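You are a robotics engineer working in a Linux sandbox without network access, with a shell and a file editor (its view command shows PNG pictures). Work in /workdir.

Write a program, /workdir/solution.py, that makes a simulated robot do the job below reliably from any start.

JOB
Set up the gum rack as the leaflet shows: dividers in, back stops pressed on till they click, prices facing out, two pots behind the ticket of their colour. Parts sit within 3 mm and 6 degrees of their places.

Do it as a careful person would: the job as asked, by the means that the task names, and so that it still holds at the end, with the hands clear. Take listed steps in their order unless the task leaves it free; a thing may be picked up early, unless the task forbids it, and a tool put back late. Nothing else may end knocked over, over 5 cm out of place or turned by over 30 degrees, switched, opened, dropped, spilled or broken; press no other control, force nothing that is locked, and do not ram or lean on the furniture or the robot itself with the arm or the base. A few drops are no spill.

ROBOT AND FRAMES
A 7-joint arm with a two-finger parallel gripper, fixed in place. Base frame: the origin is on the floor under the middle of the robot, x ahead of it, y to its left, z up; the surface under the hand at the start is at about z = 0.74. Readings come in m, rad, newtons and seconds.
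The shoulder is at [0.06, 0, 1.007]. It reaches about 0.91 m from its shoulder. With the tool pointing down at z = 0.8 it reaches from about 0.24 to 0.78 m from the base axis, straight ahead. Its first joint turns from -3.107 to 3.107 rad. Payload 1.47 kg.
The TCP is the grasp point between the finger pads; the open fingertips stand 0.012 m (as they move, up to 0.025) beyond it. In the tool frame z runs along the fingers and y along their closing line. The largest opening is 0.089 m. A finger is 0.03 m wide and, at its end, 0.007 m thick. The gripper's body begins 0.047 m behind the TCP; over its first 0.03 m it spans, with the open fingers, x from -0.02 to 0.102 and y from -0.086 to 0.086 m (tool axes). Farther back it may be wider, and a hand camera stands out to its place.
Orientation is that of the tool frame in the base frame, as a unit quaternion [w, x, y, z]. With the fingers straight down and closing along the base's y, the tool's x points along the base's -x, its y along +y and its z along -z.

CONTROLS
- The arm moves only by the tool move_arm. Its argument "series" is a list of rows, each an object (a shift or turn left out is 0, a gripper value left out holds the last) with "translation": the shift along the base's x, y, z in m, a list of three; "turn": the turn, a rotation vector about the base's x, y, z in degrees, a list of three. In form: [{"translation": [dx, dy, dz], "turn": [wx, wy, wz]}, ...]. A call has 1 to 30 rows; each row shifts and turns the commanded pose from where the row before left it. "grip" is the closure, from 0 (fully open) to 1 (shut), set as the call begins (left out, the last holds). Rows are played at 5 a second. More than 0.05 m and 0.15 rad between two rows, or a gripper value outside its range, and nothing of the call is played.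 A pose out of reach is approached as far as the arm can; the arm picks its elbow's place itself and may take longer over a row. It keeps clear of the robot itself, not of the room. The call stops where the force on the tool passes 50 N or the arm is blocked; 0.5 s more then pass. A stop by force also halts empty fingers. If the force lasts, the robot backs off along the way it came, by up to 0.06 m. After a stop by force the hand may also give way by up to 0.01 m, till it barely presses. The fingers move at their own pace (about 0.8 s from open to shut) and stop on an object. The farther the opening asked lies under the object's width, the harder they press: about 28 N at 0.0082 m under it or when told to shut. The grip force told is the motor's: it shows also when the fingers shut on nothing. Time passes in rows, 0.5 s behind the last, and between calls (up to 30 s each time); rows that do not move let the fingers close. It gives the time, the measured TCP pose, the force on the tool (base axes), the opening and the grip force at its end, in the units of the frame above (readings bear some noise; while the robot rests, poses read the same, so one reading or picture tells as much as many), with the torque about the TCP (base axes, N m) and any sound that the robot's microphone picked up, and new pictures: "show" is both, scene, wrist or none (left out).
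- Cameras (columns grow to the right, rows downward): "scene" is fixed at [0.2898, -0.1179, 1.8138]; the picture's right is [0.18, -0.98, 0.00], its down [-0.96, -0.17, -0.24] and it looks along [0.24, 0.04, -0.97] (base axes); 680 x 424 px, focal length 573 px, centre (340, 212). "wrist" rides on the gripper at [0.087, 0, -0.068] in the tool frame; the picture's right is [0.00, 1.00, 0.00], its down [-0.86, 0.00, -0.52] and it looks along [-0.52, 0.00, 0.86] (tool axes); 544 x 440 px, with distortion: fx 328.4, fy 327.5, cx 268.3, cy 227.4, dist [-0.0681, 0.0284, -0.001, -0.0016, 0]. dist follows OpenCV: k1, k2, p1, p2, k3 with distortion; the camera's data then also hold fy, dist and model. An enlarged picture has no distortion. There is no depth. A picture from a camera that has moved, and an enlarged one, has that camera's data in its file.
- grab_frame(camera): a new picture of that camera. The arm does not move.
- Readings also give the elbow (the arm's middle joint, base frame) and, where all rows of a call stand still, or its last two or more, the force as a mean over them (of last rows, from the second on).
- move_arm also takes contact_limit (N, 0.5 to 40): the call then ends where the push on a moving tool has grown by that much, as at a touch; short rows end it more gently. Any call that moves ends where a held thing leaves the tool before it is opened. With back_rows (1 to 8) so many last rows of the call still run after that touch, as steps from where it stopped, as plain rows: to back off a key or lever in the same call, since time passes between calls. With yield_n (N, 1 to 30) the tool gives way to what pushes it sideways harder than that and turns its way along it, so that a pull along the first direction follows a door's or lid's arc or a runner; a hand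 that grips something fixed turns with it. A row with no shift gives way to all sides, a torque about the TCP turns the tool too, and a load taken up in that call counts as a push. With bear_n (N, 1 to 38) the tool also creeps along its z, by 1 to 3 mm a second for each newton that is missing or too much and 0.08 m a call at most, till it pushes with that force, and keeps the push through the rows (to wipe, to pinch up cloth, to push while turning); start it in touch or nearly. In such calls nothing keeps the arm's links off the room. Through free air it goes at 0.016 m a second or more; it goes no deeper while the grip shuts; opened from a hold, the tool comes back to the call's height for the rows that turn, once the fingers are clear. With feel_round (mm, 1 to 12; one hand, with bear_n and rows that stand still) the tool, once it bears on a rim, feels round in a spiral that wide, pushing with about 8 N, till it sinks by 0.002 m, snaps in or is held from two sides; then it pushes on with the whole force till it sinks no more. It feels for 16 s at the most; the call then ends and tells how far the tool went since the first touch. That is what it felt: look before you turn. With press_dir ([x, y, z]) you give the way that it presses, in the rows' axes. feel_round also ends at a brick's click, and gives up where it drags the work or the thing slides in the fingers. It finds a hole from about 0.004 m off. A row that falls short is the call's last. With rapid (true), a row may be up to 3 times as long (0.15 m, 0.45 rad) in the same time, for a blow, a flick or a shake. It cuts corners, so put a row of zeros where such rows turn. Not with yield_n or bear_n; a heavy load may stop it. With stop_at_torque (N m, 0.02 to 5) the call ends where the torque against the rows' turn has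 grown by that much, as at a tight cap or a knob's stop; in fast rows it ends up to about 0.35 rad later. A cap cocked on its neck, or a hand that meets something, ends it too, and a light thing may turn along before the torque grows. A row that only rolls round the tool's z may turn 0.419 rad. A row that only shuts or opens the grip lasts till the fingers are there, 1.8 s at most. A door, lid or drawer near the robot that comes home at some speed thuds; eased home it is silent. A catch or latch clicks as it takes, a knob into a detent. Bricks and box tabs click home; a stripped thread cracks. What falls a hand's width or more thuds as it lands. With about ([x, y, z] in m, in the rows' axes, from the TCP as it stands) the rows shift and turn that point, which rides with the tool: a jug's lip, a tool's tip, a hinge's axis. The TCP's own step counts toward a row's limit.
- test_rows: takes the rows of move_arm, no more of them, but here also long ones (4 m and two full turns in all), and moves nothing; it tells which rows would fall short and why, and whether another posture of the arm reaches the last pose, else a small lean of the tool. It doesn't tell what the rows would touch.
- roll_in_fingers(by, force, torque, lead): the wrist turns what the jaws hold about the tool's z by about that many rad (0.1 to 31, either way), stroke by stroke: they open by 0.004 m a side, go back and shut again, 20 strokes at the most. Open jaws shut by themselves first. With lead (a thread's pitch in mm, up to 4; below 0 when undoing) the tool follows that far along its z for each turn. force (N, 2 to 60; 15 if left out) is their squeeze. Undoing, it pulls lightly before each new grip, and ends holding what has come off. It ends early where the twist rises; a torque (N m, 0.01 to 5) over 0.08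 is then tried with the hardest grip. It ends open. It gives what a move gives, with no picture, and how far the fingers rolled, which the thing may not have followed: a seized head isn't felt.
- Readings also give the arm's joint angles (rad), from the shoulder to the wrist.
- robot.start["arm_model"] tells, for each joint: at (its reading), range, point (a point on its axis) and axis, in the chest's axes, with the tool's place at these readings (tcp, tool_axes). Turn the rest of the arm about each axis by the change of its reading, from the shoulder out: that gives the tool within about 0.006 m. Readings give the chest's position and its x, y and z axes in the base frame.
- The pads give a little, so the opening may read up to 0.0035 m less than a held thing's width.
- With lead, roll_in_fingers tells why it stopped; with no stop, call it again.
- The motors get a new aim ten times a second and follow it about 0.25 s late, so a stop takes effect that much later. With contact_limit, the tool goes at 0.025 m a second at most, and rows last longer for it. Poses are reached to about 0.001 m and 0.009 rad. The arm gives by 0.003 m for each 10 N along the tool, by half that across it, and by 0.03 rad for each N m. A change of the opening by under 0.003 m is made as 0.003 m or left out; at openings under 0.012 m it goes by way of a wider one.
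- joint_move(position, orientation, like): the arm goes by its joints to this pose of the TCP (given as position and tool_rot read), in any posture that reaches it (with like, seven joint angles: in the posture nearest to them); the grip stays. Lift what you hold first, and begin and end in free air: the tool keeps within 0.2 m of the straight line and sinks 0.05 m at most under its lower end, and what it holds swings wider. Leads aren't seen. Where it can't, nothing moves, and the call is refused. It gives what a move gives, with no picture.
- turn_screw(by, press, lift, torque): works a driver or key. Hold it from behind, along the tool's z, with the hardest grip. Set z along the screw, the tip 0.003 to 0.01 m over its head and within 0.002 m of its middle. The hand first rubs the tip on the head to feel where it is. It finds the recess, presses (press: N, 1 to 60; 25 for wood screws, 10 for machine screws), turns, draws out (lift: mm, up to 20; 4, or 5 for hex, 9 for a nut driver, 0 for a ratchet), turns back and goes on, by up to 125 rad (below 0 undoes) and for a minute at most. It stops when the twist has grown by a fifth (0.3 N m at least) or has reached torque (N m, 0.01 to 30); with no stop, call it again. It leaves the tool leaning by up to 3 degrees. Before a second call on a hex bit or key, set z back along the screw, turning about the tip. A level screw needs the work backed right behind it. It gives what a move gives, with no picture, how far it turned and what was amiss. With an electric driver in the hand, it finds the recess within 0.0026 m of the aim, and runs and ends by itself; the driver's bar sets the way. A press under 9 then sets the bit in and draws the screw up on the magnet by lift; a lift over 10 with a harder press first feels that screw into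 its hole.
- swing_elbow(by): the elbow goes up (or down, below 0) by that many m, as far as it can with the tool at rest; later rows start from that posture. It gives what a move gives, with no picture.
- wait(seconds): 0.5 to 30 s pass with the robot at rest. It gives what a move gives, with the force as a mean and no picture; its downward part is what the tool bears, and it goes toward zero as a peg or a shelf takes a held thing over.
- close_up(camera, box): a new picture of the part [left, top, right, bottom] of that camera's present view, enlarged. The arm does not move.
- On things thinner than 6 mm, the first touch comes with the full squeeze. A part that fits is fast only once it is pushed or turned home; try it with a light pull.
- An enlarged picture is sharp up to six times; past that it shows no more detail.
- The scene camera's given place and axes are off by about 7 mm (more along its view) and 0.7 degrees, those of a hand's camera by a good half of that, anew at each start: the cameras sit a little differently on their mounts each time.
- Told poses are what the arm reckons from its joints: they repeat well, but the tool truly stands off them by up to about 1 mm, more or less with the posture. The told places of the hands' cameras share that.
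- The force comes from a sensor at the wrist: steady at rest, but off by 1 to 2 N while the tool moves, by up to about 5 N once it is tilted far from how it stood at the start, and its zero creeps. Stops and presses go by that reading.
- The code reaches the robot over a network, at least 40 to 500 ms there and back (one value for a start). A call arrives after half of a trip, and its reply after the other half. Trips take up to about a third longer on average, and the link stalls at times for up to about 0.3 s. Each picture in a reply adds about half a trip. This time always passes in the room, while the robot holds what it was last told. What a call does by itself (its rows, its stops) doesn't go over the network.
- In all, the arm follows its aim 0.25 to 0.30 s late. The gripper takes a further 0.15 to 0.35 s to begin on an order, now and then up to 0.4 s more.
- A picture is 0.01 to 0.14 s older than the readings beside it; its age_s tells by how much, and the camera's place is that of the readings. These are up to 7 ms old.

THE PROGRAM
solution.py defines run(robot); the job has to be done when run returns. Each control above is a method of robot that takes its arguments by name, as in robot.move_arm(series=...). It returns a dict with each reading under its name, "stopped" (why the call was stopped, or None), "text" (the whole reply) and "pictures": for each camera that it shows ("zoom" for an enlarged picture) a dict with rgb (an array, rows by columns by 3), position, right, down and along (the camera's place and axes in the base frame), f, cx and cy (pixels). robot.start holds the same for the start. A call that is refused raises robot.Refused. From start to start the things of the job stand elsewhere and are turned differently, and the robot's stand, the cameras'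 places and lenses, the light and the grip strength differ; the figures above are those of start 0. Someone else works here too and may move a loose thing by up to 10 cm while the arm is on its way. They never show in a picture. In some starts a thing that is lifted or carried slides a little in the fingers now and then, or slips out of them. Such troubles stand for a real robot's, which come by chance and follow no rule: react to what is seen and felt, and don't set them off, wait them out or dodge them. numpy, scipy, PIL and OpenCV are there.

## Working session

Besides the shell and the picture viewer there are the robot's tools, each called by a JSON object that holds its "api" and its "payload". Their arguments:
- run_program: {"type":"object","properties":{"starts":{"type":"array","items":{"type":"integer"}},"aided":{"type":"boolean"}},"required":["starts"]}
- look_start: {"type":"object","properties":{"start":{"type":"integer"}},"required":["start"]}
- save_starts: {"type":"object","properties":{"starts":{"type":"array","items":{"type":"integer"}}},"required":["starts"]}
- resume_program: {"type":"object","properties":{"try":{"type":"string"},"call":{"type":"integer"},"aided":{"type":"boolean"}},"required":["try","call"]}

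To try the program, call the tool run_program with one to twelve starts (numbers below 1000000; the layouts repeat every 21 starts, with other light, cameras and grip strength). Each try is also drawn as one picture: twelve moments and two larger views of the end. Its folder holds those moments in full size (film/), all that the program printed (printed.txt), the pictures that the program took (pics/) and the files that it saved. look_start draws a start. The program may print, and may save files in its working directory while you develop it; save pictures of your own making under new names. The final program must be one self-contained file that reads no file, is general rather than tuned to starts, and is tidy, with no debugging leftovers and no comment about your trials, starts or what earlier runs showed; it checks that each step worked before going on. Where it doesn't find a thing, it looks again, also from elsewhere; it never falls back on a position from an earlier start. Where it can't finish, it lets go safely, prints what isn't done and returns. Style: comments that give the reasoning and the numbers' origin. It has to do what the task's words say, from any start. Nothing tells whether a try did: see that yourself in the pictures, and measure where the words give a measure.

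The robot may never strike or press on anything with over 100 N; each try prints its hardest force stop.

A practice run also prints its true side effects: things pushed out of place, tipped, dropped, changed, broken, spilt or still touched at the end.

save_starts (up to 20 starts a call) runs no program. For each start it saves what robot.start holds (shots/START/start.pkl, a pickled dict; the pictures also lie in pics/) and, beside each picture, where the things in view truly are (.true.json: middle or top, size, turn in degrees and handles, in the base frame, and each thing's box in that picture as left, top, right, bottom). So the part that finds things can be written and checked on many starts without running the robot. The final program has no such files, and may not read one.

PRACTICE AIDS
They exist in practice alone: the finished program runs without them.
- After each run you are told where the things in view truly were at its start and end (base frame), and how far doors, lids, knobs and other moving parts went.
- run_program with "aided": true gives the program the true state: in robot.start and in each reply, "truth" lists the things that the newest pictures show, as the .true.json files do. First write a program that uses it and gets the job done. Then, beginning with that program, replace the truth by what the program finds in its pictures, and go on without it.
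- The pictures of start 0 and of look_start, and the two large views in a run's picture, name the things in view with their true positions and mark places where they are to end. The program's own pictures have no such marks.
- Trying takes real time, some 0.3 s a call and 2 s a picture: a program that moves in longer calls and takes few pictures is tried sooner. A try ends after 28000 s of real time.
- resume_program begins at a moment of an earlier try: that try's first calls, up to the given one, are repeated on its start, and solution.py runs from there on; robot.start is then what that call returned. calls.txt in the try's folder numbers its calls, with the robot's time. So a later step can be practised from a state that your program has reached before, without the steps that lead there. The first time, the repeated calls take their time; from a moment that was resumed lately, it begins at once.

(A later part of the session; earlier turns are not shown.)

```bash
cd /workdir && diff dev/dbg.py dev/old/v031/dbg.py; for f in p1_shapes p2_vision p3_arm p4_parts p5_scene p6_job; do diff -q dev/$f.py dev/old/v031/$f.py; done; cat dev/build.py; ls runs | tail -20
```

```text
3c3
< DROPS = {"ticket": (0.8, 1.0)}  # {"divider": (0, 0.8), "ticket": (0, 0.8), "stop": (0, 0.6), "pot": (0, 0.4)}
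---
> DROPS = {}  # {"divider": (0, 0.8), "ticket": (0, 0.8), "stop": (0, 0.6), "pot": (0, 0.4)}
7c7
< ONLY = {"divider": 4, "stop": 3, "ticket": 3}
---
> ONLY = {}
import sys,re
src=''.join(open(f'/workdir/dev/{n}.py').read() for n in ('p1_shapes','p2_vision','p3_arm','p4_parts','p5_scene','p6_job'))
if 'final' in sys.argv:
    src=''.join(l for l in src.splitlines(True) if not l.rstrip().endswith('#DBG'))
else:
    src+=open('/workdir/dev/dbg.py').read()
open('/workdir/solution.py','w').write(src)
compile(src,'solution.py','exec'); print(len(src.splitlines()),'lines')
025_start15
026_start12
026_start13
027_start138
027_start139
027_start140
028_start16
028_start17
028_start18
028_start19
028_start20
029_start19
030_start19
030_start214
030_start215
030_start216
030_start222
031_start145
031_start150
031_start159
```

```bash
cd /workdir/dev && cp old/v031/dbg.py dbg.py && python3 build.py final && cd .. && python3 -m py_compile solution.py && awk 'length>100' solution.py | wc -l && grep -nE 'log\(|dbg_|FAKE|#DBG|truth|DROP|ONLY' solution.py | head; sed -n 1,330p solution.py
```

```text
2290 lines
0
"""Sets up the gum rack: dividers, back stops, price tickets, then two rows of pots.

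The slots leave only 0.6 mm a side, less than the hand camera's mounting error and the
arm's step. So the program calibrates the camera on the deck and the fingers, and before
each part goes in it measures the part in the fingers and the deck in the same picture.
Parts are found by their colours and then measured by laying their outlines on the edges.

Lengths are metres, except in the shapes, which are millimetres measured in close-ups.
"""
import contextlib
import copy
import functools
import itertools
from dataclasses import dataclass, replace

import cv2
import numpy as np
from numpy.linalg import inv, norm
from scipy.spatial import ConvexHull
from scipy.spatial.transform import Rotation

MM = 1e-3
DEG = np.pi / 180


class Trouble(Exception):
    """A step cannot be finished."""


# ---------------------------------------------------------------- poses (4 x 4 matrices)

def pose(place=(0, 0, 0), axes=np.eye(3)):
    result = np.eye(4)
    result[:3, :3], result[:3, 3] = axes, place
    return result


def twist(six):
    """The pose given by a shift and a rotation vector."""
    return pose(six[:3], cv2.Rodrigues(np.array(six[3:], float))[0])


def untwist(frame):
    return np.r_[frame[:3, 3], Rotation.from_matrix(frame[:3, :3]).as_rotvec()]


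def flat(x, y, z=0.0, yaw=0.0):
    return twist([x, y, z, 0, 0, yaw])


def tipped(x=0, y=0, z=0):
    """A turn given as a rotation vector in degrees."""
    return twist(np.array([0, 0, 0, x, y, z]) * DEG)


def raised(frame, height):
    return flat(0, 0, height) @ frame


def apply(frame, points):
    return np.asarray(points) @ frame[:3, :3].T + frame[:3, 3]


def unit(vectors):
    return vectors / np.maximum(norm(vectors, axis=-1, keepdims=True), 1e-12)


def wrap(angle):
    return (angle + np.pi) % (2 * np.pi) - np.pi


def yaw_of(frame):
    return np.arctan2(frame[1, 0], frame[0, 0])


def tilt_of(frame):
    """The angle between a frame's z and the upright."""
    return np.arccos(np.clip(frame[2, 2], -1, 1))


def apart(one, other):
    """Level distance between two poses."""
    return norm(one[:2, 3] - other[:2, 3])


def hand(place, heading, lean=0.0):
    """Tool pose, fingers down, camera towards `heading`; `lean` swings the tips that way."""
    return flat(*place, heading) @ twist([0, 0, 0, np.pi, 0, 0]) @ twist([0, 0, 0, 0, lean, 0])


# ---------------------------------------------------------------- shapes

OTHER, TABLE, DARK, WHITE, WOOD, ORANGE, MINT, PEACH, BLUEBERRY, UNSEEN = range(10)
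FLAVOURS = {MINT: "mint", PEACH: "peach", BLUEBERRY: "blueberry"}


class Piece:
    """Points along edges, each with the edge's way and the normals of its two faces."""

    def __init__(self, edges, colour=OTHER, corners=None, planes=None, radius=0.0, fewest=3):
        self.colour, self.corners, self.planes, self.radius = colour, corners, planes, radius
        rows = []
        for start, end, left, right in edges:
            count = int(np.clip(norm(end - start) / (1.5 * MM), fewest, 50))
            rows += [(start + (end - start) * (i + 0.5) / count, unit(end - start), left, right)
                     for i in range(count)]
        self.points, self.ways, self.left, self.right = np.array(rows).transpose(1, 0, 2)

    def moved(self, frame):
        new, axes = copy.copy(self), frame[:3, :3].T
        new.points = apply(frame, self.points)
        new.ways, new.left, new.right = self.ways @ axes, self.left @ axes, self.right @ axes
        if self.corners is not None:
            new.corners, new.planes = apply(frame, self.corners), self.planes @ inv(frame)
        return new

    def hides(self, points, eye, margin):
        """Which of the lines from the points to the eye pass through this piece."""
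        if self.planes is None:
            return np.zeros(len(points), bool)
        normals = self.planes[:, :3].T
        rate = (eye - points) @ normals
        cut = (self.radius + margin - points @ normals - self.planes[:, 3]) / (rate + 1e-12)
        enter = np.where(rate < 0, cut, 0).max(axis=1, initial=0)
        return enter < np.where(rate >= 0, cut, 1).min(axis=1, initial=1)


def solid(corners, colour, radius=0.0, fewest=3):
    """The convex body round the corners, grown by `radius` (which rounds its edges). Even a
    short edge gets `fewest` points."""
    corners = np.array(corners, float) * MM
    hull = ConvexHull(corners)
    normals, edges = hull.equations[:, :3], []
    for face, neighbours in enumerate(hull.neighbors):
        for k, other in enumerate(neighbours):
            if other > face and normals[face] @ normals[other] < 0.99999:
                edges.append((*corners[np.delete(hull.simplices[face], k)],
                              normals[face], normals[other]))
    planes = np.unique(hull.equations.round(7), axis=0)
    return Piece(edges, colour, corners, planes, radius * MM, fewest)


def block(xs, ys, zs, colour, radius=0.0):
    spans = [(min(span) + radius, max(span) - radius) for span in (xs, ys, zs)]
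    return solid(list(itertools.product(*spans)), colour, radius)


def turned(profile, colour):
    """A round body from (radius, height) pairs."""
    angles = np.arange(0, 360, 10) * DEG
    return solid([(r * np.cos(a), r * np.sin(a), z) for r, z in profile for a in angles], colour)


def drawn(path, normal=(0, 0, 1)):
    """A line on a face, such as the rim of a slot."""
    path, normal = np.array(path, float) * MM, np.array(normal, float)
    return Piece([(a, b, normal, -normal) for a, b in zip(path, path[1:])])


def rim(x, half, y_from, y_to, z, closed=True):
    path = [(x - half, y_from, z), (x - half, y_to, z), (x + half, y_to, z), (x + half, y_from, z)]
    return drawn(path + path[:1] * closed)


def moved(shape, frame):
    return [piece.moved(frame) for piece in shape]


def bodies(shape):
    """The pieces that are not mere lines."""
    return [piece for piece in shape if piece.corners is not None]


def corners_of(shape):
    return np.vstack([piece.corners for piece in bodies(shape)])


def middle_of(shape):
    """The middle of the box round a shape."""
    corners = corners_of(shape)
    return (corners.min(axis=0) + corners.max(axis=0)) / 2


def heights(shape, frame):
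    """The z of a shape's lowest and of its highest point."""
    spans = [apply(frame, piece.corners)[:, 2] + sign * piece.radius
             for piece in bodies(shape) for sign in (-1, 1)]
    return min(map(np.min, spans)), max(map(np.max, spans))


def gap(shape, points):
    """About how near the points come to the shape; below 0 if one is inside."""
    return min(((piece.planes[:, :3] @ points.T + piece.planes[:, 3:]).max(axis=0).min(initial=1)
                - piece.radius for piece in bodies(shape)), default=1)


def edge_points(shape, spacing):
    """Points along a shape's edges, thinned out to about this spacing."""
    points = np.vstack([piece.points for piece in bodies(shape)])
    return points[np.unique((points / spacing).round(), axis=0, return_index=True)[1]]


class Clutter:
    """What stands on the table, for telling how much room a move leaves."""

    def __init__(self, pieces):
        self.pieces, self.points = pieces, edge_points(pieces, 3 * MM)
        self.lows = np.array([piece.corners.min(axis=0) for piece in pieces])
        self.highs = np.array([piece.corners.max(axis=0) for piece in pieces])

    def room(self, shape, frame, enough=6 * MM):
        """How far a shape at this pose stays from it all, counted up to `enough`."""
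        room = enough
        for piece in bodies(shape):
            corners = apply(frame, piece.corners)
            low, high = corners.min(axis=0) - enough, corners.max(axis=0) + enough
            near = np.flatnonzero(((self.lows < high) & (self.highs > low)).all(axis=1))
            if len(near):
                points = self.points[((self.points > low) & (self.points < high)).all(axis=1)]
                room = min(room, gap([piece], apply(inv(frame), points)),
                           gap([self.pieces[i] for i in near], corners))
        return room


# Every shape has its origin in the middle of its underside. The deck's front is towards -y.
LANES = (-62, 0, 62)
NOTCHES = (-93, -31, 31, 93)
FLOOR, STUD_TOP, RAIL_TOP = 10, 18, 24.1
SEAT = 11.3                 # the height at which parts come to rest on the deck, by touch
DECK = ([block((-103.9, 103.9), (-96.45, 96.45), (0, FLOOR), DARK),
         block((-103.9, 103.9), (-96.45, -72.7), (FLOOR, RAIL_TOP), DARK),
         block((-103.9, 103.9), (77.6, 96.45), (FLOOR, RAIL_TOP), DARK)]
        + [block((x - 3.95, x + 3.95), (46.6, 64.45), (FLOOR, STUD_TOP), WHITE) for x in LANES]
        + [rim(x, 23.7, -90.1, -84.95, RAIL_TOP) for x in LANES]
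        + [rim(x, 2.6, *ys, RAIL_TOP, closed=False)
           for x in NOTCHES for ys in ((-72.7, -81.3), (77.6, 86.25))])

# Flat parts lie along x, and the fingers close on them along y.
DIVIDER = [solid([(side * x, y, z) for side in (-1, 1) for y in (-1.7, 1.7)
                  for x, z in [(82.65, 0.3)] + [(71.15 + 11.5 * np.cos(a), 32.2 + 11.5 * np.sin(a))
                                                for a in np.linspace(0, np.pi / 2, 5)]],
                 WHITE, 0.3)]
BACK_STOP = ([block((-22, 22), (-20.5, -15.55), (0, 62), ORANGE, 1.5),
              block((-21.9, 21.9), (-15.55, 20.4), (0, 11), ORANGE, 0.3),
              rim(0, 4.6, -7, 12, 11)]
             + [solid([(side * x, y, z) for x in (17.7, 20.5)
                       for y, z in ((-15.55, 11), (14.2, 11), (-15.55, 35.7))], ORANGE)
                for side in (-1, 1)])
TICKETS = {colour: [block((-23, 23), (-2, 2), (0, 48), colour, 0.8)]   # price towards -y
           for colour in (*FLAVOURS, OTHER)}
POTS = {colour: [turned([(23.5, 0), (25.2, 2), (25.2, 10)], WHITE),
                 turned([(25.35, 10), (25.35, 49)], colour),
                 turned([(25.2, 49), (25.2, 52.3), (23, 55.8), (17.3, 64)], WHITE),
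                 turned([(17.3, 64), (17.3, 79.4), (16.3, 80.4)], colour)] for colour in FLAVOURS}

LABEL_HALF, LABEL_FOOT, LABEL_TOP = 20, 17, 45                         # a ticket's price label

# The wooden stands in which dividers and tickets come, and their slots (12 mm deep).
DIVIDER_STAND = [block((-92.2, 92.2), (-67.2, 67.2), (0, 22.4), WOOD, 0.5)]
DIVIDER_SLOTS = [flat(0, y * MM, 10 * MM) for y in (-51, -17, 17, 51)]
TICKET_STAND = [block((-35, 35), (-70, 70), (0, 22.3), WOOD, 0.5)]
TICKET_SLOTS = [flat(0, y * MM, 10 * MM) for y in (-48, 0, 48)]

# The leaflet: an A3 card that leans back by 30 degrees, origin in the middle of its foot.
# All under and behind it counts as solid.
LEAFLET_LEAN = 30 * DEG
LEAFLET = [solid([(x, y, z) for x in (-210, 210)
                  for y, z in ((0, 0), (150, 260), (300, 260), (300, 0))], WHITE)]


def finger_reach(opening):
    """How far the tips stand beyond the TCP: the linkage swings them along an arc."""
    return 24.2 * MM - 2.6 * (opening - 18 * MM) ** 2


def finger_shape(opening):
    """Fingers, their thicker roots and the knuckles, in the tool frame, a little too large."""
    gap, tip = opening / 2 / MM, finger_reach(opening) / MM
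    return [block((-depth, depth), (side * inner, side * outer), (tip - back, tip - front), DARK)
            for side in (-1, 1)
            for depth, inner, outer, front, back in ((16, gap, gap + 6.5, 0, 45),
                                                     (14, gap, gap + 12, 16, 45),
                                                     (21, gap - 3, gap + 22, 35, 75))]


# The tip and the outer edge of each shut finger, on the side that faces the camera.
SHUT_FINGERS = [drawn([(15, side * y, z) for y, z in path], (1, 0, 0))
                for side in (-1, 1) for path in (((1.5, 23.4), (5.6, 23.4)), ((6, 22.4), (6, 9)))]
# The gripper's body, its camera and the arm's last link, as the robot's description bounds them.
HAND_BODY = [block((-25, 25), (-86, 86), (-77, -47), DARK),
             block((0, 105), (-35, 35), (-125, -47), DARK),
             solid([(50 * np.cos(a), 50 * np.sin(a), z)
                    for a in np.arange(0, 360, 30) * DEG for z in (-77, -300)], DARK)]


# ---------------------------------------------------------------- pictures

# Pictures are scaled until the blue table top has this colour, which undoes light and cast.
TABLE_COLOUR = np.array([100.0, 130.0, 160.0])
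# Label: ranges of hue (degrees), saturation and value after that scaling. Later ones win.
COLOURS = {TABLE: ((195, 225), (0.24, 0.53), (0.2, 2)),
           WHITE: ((0, 360), (0, 0.2), (0.45, 2)),
           DARK: ((0, 360), (0, 0.26), (0, 0.43)),
           WOOD: ((24, 50), (0.18, 0.56), (0.15, 2)),
           ORANGE: ((5, 29), (0.48, 1), (0.15, 2)),
           MINT: ((90, 176), (0.33, 1), (0.12, 2)),
           PEACH: ((312, 359), (0.27, 1), (0.2, 2)),
           BLUEBERRY: ((208, 240), (0.53, 1), (0.2, 2))}


def table_gain(rgb):
    """The factors that give the table its set colour; None if too little of it shows."""
    hue, saturation, _ = cv2.split(cv2.cvtColor(rgb.astype(np.float32), cv2.COLOR_RGB2HSV))
    table = (hue > 185) & (hue < 235) & (saturation > 0.22) & (saturation < 0.55)
    if table.mean() < 0.08:
        return None
    pixels = rgb[table]
    lit = pixels[pixels[:, 2] >= np.percentile(pixels[:, 2], 30)]
    return TABLE_COLOUR / np.median(lit, axis=0)


class View:
    """A picture of the hand camera, with the tool's pose and opening when it was taken."""

    def __init__(self, picture, tool, opening, mount, gain, load=()):
        self.tool, self.opening, self.camera = tool, opening, tool @ mount
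        self.focal = np.array([picture["f"], picture.get("fy") or picture["f"]])
        self.middle = np.array([picture["cx"], picture["cy"]]) - 0.5    # told from a pixel's corner
        self.lens = picture.get("dist")
        rgb = picture["rgb"].astype(np.float32)
```

```bash
cd /workdir && sed -n 330,720p solution.py
```

```text
        rgb = picture["rgb"].astype(np.float32)
        self.size = np.array(rgb.shape[1::-1])
        # The root evens out the noise, so that edges on the black deck count as well.
        self.tones = cv2.GaussianBlur(np.sqrt(rgb * gain.astype(np.float32) + 4), (0, 0), 0.7)
        hsv = cv2.cvtColor(np.maximum(self.tones ** 2 - 4, 0) / 255, cv2.COLOR_RGB2HSV)
        self.labels = np.zeros(rgb.shape[:2], np.uint8)
        for label, ranges in COLOURS.items():
            low, high = np.array(ranges, float).T
            self.labels[cv2.inRange(hsv, low, high) > 0] = label
        # What is in the way in front of the camera, in the tool frame, and where that shows.
        self.in_hand = finger_shape(opening) + list(load)
        self.blanked = self.blank(self.labels, moved(self.in_hand, tool))

    @property
    def eye(self):
        return self.camera[:3, 3]

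    def pixels(self, points):
        """Where points given in the camera's frame show."""
        ray = np.clip(points[..., :2] / np.maximum(points[..., 2:], 1e-3), -1.5, 1.5)
        if self.lens is not None:
            k1, k2, p1, p2, k3 = self.lens
            x, y = ray[..., 0], ray[..., 1]
            r = x * x + y * y
            scale = 1 + r * (k1 + r * (k2 + r * k3))
            ray = np.stack([x * scale + 2 * p1 * x * y + p2 * (r + 2 * x * x),
                            y * scale + p1 * (r + 2 * y * y) + 2 * p2 * x * y], axis=-1)
        return ray * self.focal + self.middle

    def blank(self, labels, shape):
        """A copy of the labels with UNSEEN wherever a shape in the base frame shows."""
        labels, to_camera = labels.copy(), inv(self.camera)
        for piece in bodies(shape):
            points = apply(to_camera, np.vstack([piece.corners, piece.points]))
            points = points[points[:, 2] > 0.01]
            if len(points):
                hull = cv2.convexHull(self.pixels(points).round().astype(np.int32))
                cv2.fillConvexPoly(labels, hull, UNSEEN)
                cv2.polylines(labels, [hull], True, UNSEEN, 7)
        return labels

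    def labels_at(self, points, ignoring=()):
        """The colour labels at points in the base frame; UNSEEN behind the hand, and where
        the pieces to be ignored show."""
        labels = self.blank(self.blanked, ignoring)
        spots = self.pixels(apply(inv(self.camera), points)).round().astype(int)
        inside = ((spots >= 0) & (spots < self.size)).all(axis=-1)
        spots = np.clip(spots, 0, self.size - 1)
        return np.where(inside, labels[spots[..., 1], spots[..., 0]], UNSEEN).astype(np.uint8)


def sample(image, spots, method):
    spots = spots.astype(np.float32)
    return cv2.remap(image, spots[..., 0], spots[..., 1], method, borderMode=cv2.BORDER_REPLICATE)


# ---------------------------------------------------------------- measuring by edges

# Seen at under 27 degrees (this sine), the deck's black sides mirror the table, and so vanish.
GLANCING = 0.45
# Slopes of tone in two pixels: what stands out from the grain, and what is plainly an edge.
GRAIN, PLAIN = 0.25, 0.6


class Sight:
    """A shape in a view. place(x) is its pose in the camera's frame for the unknowns x;
    covers are pieces in the shape's own frame that may hide some of it. On a `printed` face
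    the label is far sharper than the outline, so there all plain edges count alike."""

    def __init__(self, view, shape, place, covers=(), printed=False):
        self.view, self.shape, self.place, self.covers = view, shape, place, list(covers)
        self.sharpest = PLAIN if printed else np.inf

    def outline(self, eye):
        """Visible outline points, the edges' ways, the ways out and the colours within."""
        found = []
        for piece in self.shape:
            sight = unit(eye - piece.points)
            least = GLANCING if piece.colour == DARK else 0
            left, right = ((normals * sight).sum(axis=1) > least
                           for normals in (piece.left, piece.right))
            edge = left != right
            out = unit(np.cross(piece.ways, sight))
            out[((piece.left + piece.right) * out).sum(axis=1) < 0] *= -1
            points = piece.points + piece.radius * out
            points, ways, out = points[edge], piece.ways[edge], out[edge]
            # A drawn line lies on a face, so it is tested from just in front of that.
            probes = points + unit(eye - points) * (MM if piece.planes is None else 0)
            seen = np.ones(len(points), bool)
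            for others, margin in ((self.shape, 0.2 * MM), (self.covers, 1.2 * MM)):
                for other in others:
                    if other is not piece:
                        seen[seen] = ~other.hides(probes[seen], eye, margin)
            found.append((points[seen], ways[seen], out[seen], np.full(seen.sum(), piece.colour)))
        return [np.concatenate(column) for column in zip(*found)]

    def match(self, x, slack):
        """Looks across the outline, up to `slack` to each side, for the picture's edges."""
        view, place = self.view, self.place(x)
        points, ways, out, colours = self.outline(inv(place)[:3, 3])
        spots = view.pixels(apply(place, points))
        keep = ((spots > 5) & (spots < view.size - 6)).all(axis=1)
        points, ways, out, colours, spots = (a[keep] for a in (points, ways, out, colours, spots))
        self.points, self.edges, self.across = points, spots, np.zeros_like(spots)
        self.clear, self.scale, self.reach = np.zeros(len(points), bool), 1.0, 2.0
        if not len(points):
            return
        along, outwards = (unit(view.pixels(apply(place, points + 1e-4 * way)) - spots)
                           for way in (ways, out))
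        across = along[:, ::-1] * (1, -1)
        across[(outwards * across).sum(axis=1) < 0] *= -1
        self.scale = view.focal[0] / np.median(apply(place, points)[:, 2])      # pixels a metre
        self.reach = np.clip(slack * self.scale, 2, 40)
        steps = np.arange(-np.ceil(self.reach) - 3, np.ceil(self.reach) + 3.1, 0.5)
        lines = spots[:, None] + steps[:, None] * across[:, None]
        tones = np.mean([sample(view.tones, lines + k * along[:, None], cv2.INTER_CUBIC)
                         for k in range(-2, 3)], axis=0)
        slope = norm(tones[:, 6:-4] - tones[:, 4:-6], axis=2)
        # An edge with the piece's colour inside and another outside is the likelier one.
        own = sample(view.labels, lines, cv2.INTER_NEAREST) == colours[:, None]
        likely = np.where(colours[:, None] == OTHER, 1, 0.25 + 0.75 * (own[:, :-10] & ~own[:, 10:]))
        steps = steps[5:-5]
        peaks = (slope[:, 1:-1] >= slope[:, :-2]) & (slope[:, 1:-1] > slope[:, 2:])
        likely *= np.exp(-0.5 * (steps / self.reach) ** 2)
        worth = peaks * (np.minimum(slope, self.sharpest) * likely)[:, 1:-1]
        best, rows = worth.argmax(axis=1) + 1, np.arange(len(points))
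        before, top, after = (slope[rows, best + k] for k in (-1, 0, 1))
        offset = steps[best] + 0.25 * (before - after) / np.minimum(before - 2 * top + after, -1e-9)
        self.clear = (top > GRAIN) & (worth.max(axis=1) > 0)
        self.edges = spots + np.where(self.clear, offset, 0)[:, None] * across
        self.across = across

    def misses(self, x):
        spots = self.view.pixels(apply(self.place(x), self.points))
        return ((spots - self.edges) * self.across).sum(axis=1)

    def agreement(self, x):
        """The share of the outline that lies on an edge; 0 if next to none is in view."""
        near = np.abs(self.misses(x)) < max(1.0, 0.3 * MM * self.scale)
        return (near & self.clear).mean() if len(near) >= 20 else 0.0


def fit(sights, spread, slack, swell=0.0):
    """The unknowns (expected to be 0, give or take `spread`) that lay the outlines on the
    edges. The search narrows from `slack` down to 0.3 mm. An outline may show wider or
    narrower all round by about `swell`, which would otherwise be taken for depth."""
    spread = np.array(spread, float)
    x, free = np.zeros(len(spread)), np.eye(len(spread))
    for reach in np.geomspace(slack, 0.3 * MM, 6):
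        for sight in sights:
            sight.match(x, reach)
        for _ in range(3):
            normal, pull = free.copy(), -x / spread
            for sight in sights:
                miss = sight.misses(x)
                rates = np.array([sight.misses(x + 1e-5 * step) - miss for step in free]).T
                rates *= spread / 1e-5
                # Neighbouring points err together, so each counts as if 1.2 pixels unsure.
                weight = sight.clear / (1 + (miss / max(0.5, sight.reach / 4)) ** 2) / 1.2 ** 2
                share = weight / (weight.sum() + 1 / ((swell * sight.scale) ** 2 + 1e-12))
                weighted = (rates - share @ rates).T * weight
                normal += weighted @ rates
                pull -= weighted @ miss
            x = x + np.linalg.solve(normal, pull) * spread
    return x


def higher_than(pieces, level):
    return [piece for piece in bodies(pieces) if piece.corners[:, 2].max() > level + 3 * MM]


def measure(views, shape, guess, spread, slack, covers=(), about=None, swell=0.0, printed=False):
    """Refines a shape's pose and returns it with its agreement. `spread` tells how far it
    may shift and turn in the frame `about`, by default its own. All is in the base frame."""
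    about = guess if about is None else about
    covers = higher_than(covers, heights(shape, guess)[0])      # what it stands on cannot hide it
    shape, sights = moved(shape, inv(about) @ guess), []
    for view in views:
        start = inv(view.camera) @ about
        sights.append(Sight(view, shape, lambda x, start=start: start @ twist(x),
                            moved(moved(view.in_hand, view.tool) + covers, inv(about)), printed))
    x = fit(sights, spread, slack, swell)
    counts = np.array([len(sight.points) for sight in sights]) + 1e-9
    agreement = np.average([sight.agreement(x) for sight in sights], weights=counts)
    return about @ twist(x) @ inv(about) @ guess, agreement


# ---------------------------------------------------------------- finding by colours

class Plan:
    """A view's colour labels thrown on to the table plane, as if seen straight down."""

    def __init__(self, view, level, middle=None, half=0.5, cell=2 * MM, ignoring=()):
        self.eye, self.level, self.cell = view.eye, level, cell
        self.corner = (view.eye[:2] if middle is None else np.asarray(middle)) - half
        ticks = np.arange(0, 2 * half, cell)
        xs, ys = np.meshgrid(self.corner[0] + ticks, self.corner[1] + ticks)
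        self.labels = view.labels_at(np.dstack([xs, ys, np.full_like(xs, level)]), ignoring)

    def cells(self, points):
        """Where points above the table show in the plan."""
        stretch = (self.eye[2] - self.level) / np.maximum(self.eye[2] - points[..., 2:], 0.02)
        return (self.eye[:2] + (points[..., :2] - self.eye[:2]) * stretch - self.corner) / self.cell

    def place(self, cell, height):
        """The x, y of the point at this height over the table that shows in the cell."""
        shrink = 1 - height / (self.eye[2] - self.level)
        return self.eye[:2] + (self.corner + np.asarray(cell) * self.cell - self.eye[:2]) * shrink

    def slide(self, shape, frame, reach):
        """Paints the shape and slides it by up to `reach`: (best score, pose there).
        Each colour scores where it is painted and counts against it just round that."""
        pieces = sorted(bodies(shape), key=lambda piece: (piece.corners @ frame[2, :3]).max())
        outlines = [self.cells(apply(frame, piece.corners)) for piece in pieces]
        low = np.floor(np.vstack(outlines).min(axis=0)).astype(int) - 5
        size = np.ceil(np.vstack(outlines).max(axis=0)).astype(int) + 6 - low
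        if size.max() > 600:
            return -1.0, frame
        painted = np.full(size[::-1], UNSEEN, np.uint8)
        for piece, outline in zip(pieces, outlines):
            hull = cv2.convexHull(((outline - low) * 16).round().astype(np.int32))
            cv2.fillConvexPoly(painted, hull, piece.colour, shift=4)
        reach = int(np.ceil(reach / self.cell))
        window = cv2.warpAffine(self.labels, np.c_[np.eye(2), reach - low], tuple(size + 2 * reach),
                                flags=cv2.INTER_NEAREST, borderValue=UNSEEN)
        score = total = 0.0
        for colour in set(np.unique(painted)) - {OTHER, UNSEEN}:
            own = (painted == colour).astype(np.float32)
            ring = cv2.dilate(own, np.ones((7, 7), np.uint8)) * (1 - own) * (painted != OTHER)
            share = np.sqrt(own.sum())          # so that small marks like the studs count too
            seen = ((window == colour) + 0.4 * (window == UNSEEN)).astype(np.float32)
            kernel = (own / own.sum() - 0.7 * ring / max(ring.sum(), 1)).astype(np.float32)
            score = score + share * cv2.matchTemplate(seen, kernel, cv2.TM_CCORR)
            total += share
        _, best, _, spot = cv2.minMaxLoc(score / total)
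        height = apply(frame, np.vstack([p.corners for p in pieces]).mean(axis=0))[2] - self.level
        shift = self.place(np.array(spot) - reach, height) - self.place((0, 0), height)
        return best, flat(*shift) @ frame

    def refine(self, shape, frame, turns, reach):
        """(score, pose) near `frame`, for each of the few best turns about the upright.
        Squarish things look much alike from several sides, so the edges decide later."""
        def spun(start, angle):
            return flat(*start[:3, 3], angle) @ pose(axes=start[:3, :3])

        tried = [self.slide(shape, spun(frame, angle), reach) for angle in turns]
        scores = np.array([score for score, _ in tried])
        peaks = (scores >= np.roll(scores, 1)) & (scores >= np.roll(scores, -1))
        peaks &= scores > 0.6 * scores.max()
        found = []
        for score, frame in sorted(itertools.compress(tried, peaks), key=lambda item: -item[0])[:4]:
            for step in (4 * DEG, 1.5 * DEG) if score > 0.2 and len(turns) > 1 else ():
                score, frame = max((self.slide(shape, spun(frame, k * step), 8 * MM)
                                    for k in range(-2, 3)), key=lambda item: item[0])
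            found.append((score, frame))
        return found

    def find(self, shape, colour, size, height, turns):
        """(score, pose) wherever a shape may be. It is about `size` across, and its main
        `colour` is centred `height` over the table."""
        width = int(size / self.cell) | 1
        density = cv2.GaussianBlur((self.labels == colour).astype(np.float32), (0, 0), width / 4)
        found = []
        for _ in range(14):
            _, peak, _, spot = cv2.minMaxLoc(density)
            if peak < 0.22:
                break
            cv2.circle(density, spot, int(0.8 * width), 0, -1)
            guess = flat(*self.place(spot, height), self.level)
            found += self.refine(shape, guess, turns, 0.45 * size)
        return [item for item in found if item[0] > 0.35]

    def patches(self, colour, bridge):
        """The x, y of each patch of a colour on the table, after bridging gaps such as print.
        The least area is that of a ticket seen edge on."""
        kernel = np.ones((int(bridge / self.cell) | 1,) * 2, np.uint8)
        mask = cv2.morphologyEx((self.labels == colour).astype(np.uint8), cv2.MORPH_CLOSE, kernel)
        table = cv2.morphologyEx((self.labels == TABLE).astype(np.uint8), cv2.MORPH_OPEN,
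                                 np.ones((5, 5)))
        if not table.any():
            return []
        self.labels[mask > 0] = colour
        top = cv2.convexHull(cv2.findNonZero(table))
        _, _, stats, middles = cv2.connectedComponentsWithStats(mask)
        return [self.corner + middle * self.cell
                for area, middle in zip(stats[1:, cv2.CC_STAT_AREA], middles[1:])
                if area * self.cell ** 2 > 150 * MM ** 2
                and cv2.pointPolygonTest(top, tuple(middle), False) > 0]


def crossing(plans, points):
    """Where the lines from the plans' eyes through the points come nearest to each other,
    and by how much they miss. A slight pull towards the points copes with parallel lines."""
    across = [np.eye(3) * 1.001 - np.outer(*[unit(point - plan.eye)] * 2)
              for plan, point in zip(plans, points)]
    place = np.linalg.solve(sum(across), sum(a @ point for a, point in zip(across, points)))
    return place, np.mean([norm(a @ (place - point)) for a, point in zip(across, points)])


# Ways to lie, 20 to 30 degrees apart; they include lying on each side of a box.
ATTITUDES = [tipped(z=yaw) @ tipped(y=pitch) @ tipped(x=roll)
             for yaw in range(0, 360, 20) for pitch in range(-90, 91, 30)
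             for roll in range(0, 360 if abs(pitch) < 90 else 1, 30)]


def attitudes(plans, shape, centre):
    """Yields (score, pose), likeliest first, for a shape that lies anyhow near `centre`."""
    middle, corners = middle_of(shape), corners_of(shape)

    def tried(turn, centre, reach):
        slid = [plan.slide(shape, pose(centre) @ turn @ pose(-middle), reach) for plan in plans]
        centre, miss = crossing(plans, [apply(frame, middle) for _, frame in slid])
        sunk = plans[0].level - centre[2] - apply(turn, corners - middle)[:, 2].min()
        return np.mean([score for score, _ in slid]) - 15 * miss - 10 * max(0, sunk), turn, centre

    # Turns that give the same set of corners look the same, and are tried once.
    turns = {np.sort((apply(turn, corners - middle) @ (1, 2.7, 7.3) / MM).round()).tobytes(): turn
             for turn in ATTITUDES}
    # A part that is perched higher looks larger, so the first round serves to find its height.
    for _ in range(2):
        ranked = sorted((tried(turn, centre, 24 * MM) for turn in turns.values()),
                        key=lambda item: -item[0])[:50]
        centre = np.mean([place for _, _, place in ranked], axis=0)
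    for best in ranked:
        for angle in (8, 8, 4, 2):
            for step in np.vstack([np.eye(3), -np.eye(3)]) * angle:
                best = max(best, tried(tipped(*step) @ best[1], best[2], 8 * MM),
                           key=lambda item: item[0])
        yield best[0], pose(best[2]) @ best[1] @ pose(-middle)


def distinct(scored, spacing):
    """Of (score, pose) pairs closer together than `spacing`, only the best."""
    kept = []
    for item in sorted(scored, key=lambda item: -item[0]):
        if all(apart(item[1], other[1]) > spacing for other in kept):
            kept.append(item)
    return kept


def find_leaflet(views, level):
    """The leaflet's pose (y away from the robot) and the length of foot that was seen.
    Its foot is the longest straight border between a large white patch and the table."""
    border = []
    for view in views:
        plan = Plan(view, level)
        white = (plan.labels == WHITE).astype(np.uint8)
        for cleaning in (cv2.MORPH_CLOSE, cv2.MORPH_OPEN):
            white = cv2.morphologyEx(white, cleaning, np.ones((5, 5)))
        _, patches, stats, _ = cv2.connectedComponentsWithStats(white)
        large = (white > 0) & (stats[patches, cv2.CC_STAT_AREA] * plan.cell ** 2 > 0.008)
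        inner = cv2.erode(large.astype(np.uint8), np.ones((3, 3))) > 0
        by_table = cv2.dilate((plan.labels == TABLE).astype(np.uint8), np.ones((7, 7))) > 0
        rows, columns = np.nonzero(large & ~inner & by_table)
        border.append(plan.corner + np.c_[columns, rows] * plan.cell)
    border = np.vstack(border)
    border = border[norm(border, axis=1) < 1.2]
    best = np.zeros((0, 2))
    for first, second in np.random.default_rng(0).choice(border, (400, 2)) if len(border) else []:
        normal = unit((second - first)[::-1] * (1, -1))
        if norm(second - first) > 0.08 and abs(normal @ unit(first + second)) > 0.6:
            on_line = border[np.abs((border - first) @ normal) < 5 * MM]
            best = max(best, on_line, key=len)
    if len(best) < 50:
        return None, 0.0
    middle = best.mean(axis=0)
    way = np.linalg.svd(best - middle, full_matrices=False)[2][0]
    way *= np.sign(way[0] * middle[1] - way[1] * middle[0])
    low, high = np.percentile((best - middle) @ way, (0.5, 99.5))
    return flat(*(middle + way * (low + high) / 2), level, np.arctan2(way[1], way[0])), high - low


def read_lanes(view, leaflet):
    """The flavours from left to right in the leaflet's last panel, the rack from above."""
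    across, up = np.meshgrid(np.arange(0.1, 0.22, MM), np.arange(0.01, 0.11, MM))
    labels = view.labels_at(apply(leaflet, np.stack(
        [across, up * np.sin(LEAFLET_LEAN), up * np.cos(LEAFLET_LEAN)], axis=-1)))
    # Each flavour has two drawn caps of about 140 square mm; lanes are drawn 27 mm apart.
    if any((labels == colour).sum() < 120 for colour in FLAVOURS):
        return None
    places = {colour: np.median(across[labels == colour]) for colour in FLAVOURS}
    order = sorted(places, key=places.get)
    gaps = np.diff([places[colour] for colour in order])
    return order if (np.abs(gaps - 27 * MM) < 7 * MM).all() else None


# ---------------------------------------------------------------- the arm

# The arm's aim moves on a grid: millimetres, and 0.009 rad about each base axis.
GRID = np.array([MM, MM, MM, 0.009, 0.009, 0.009])
ROW_SHIFT, ROW_TURN = 0.04, 0.14            # a little under the limits of a row
```

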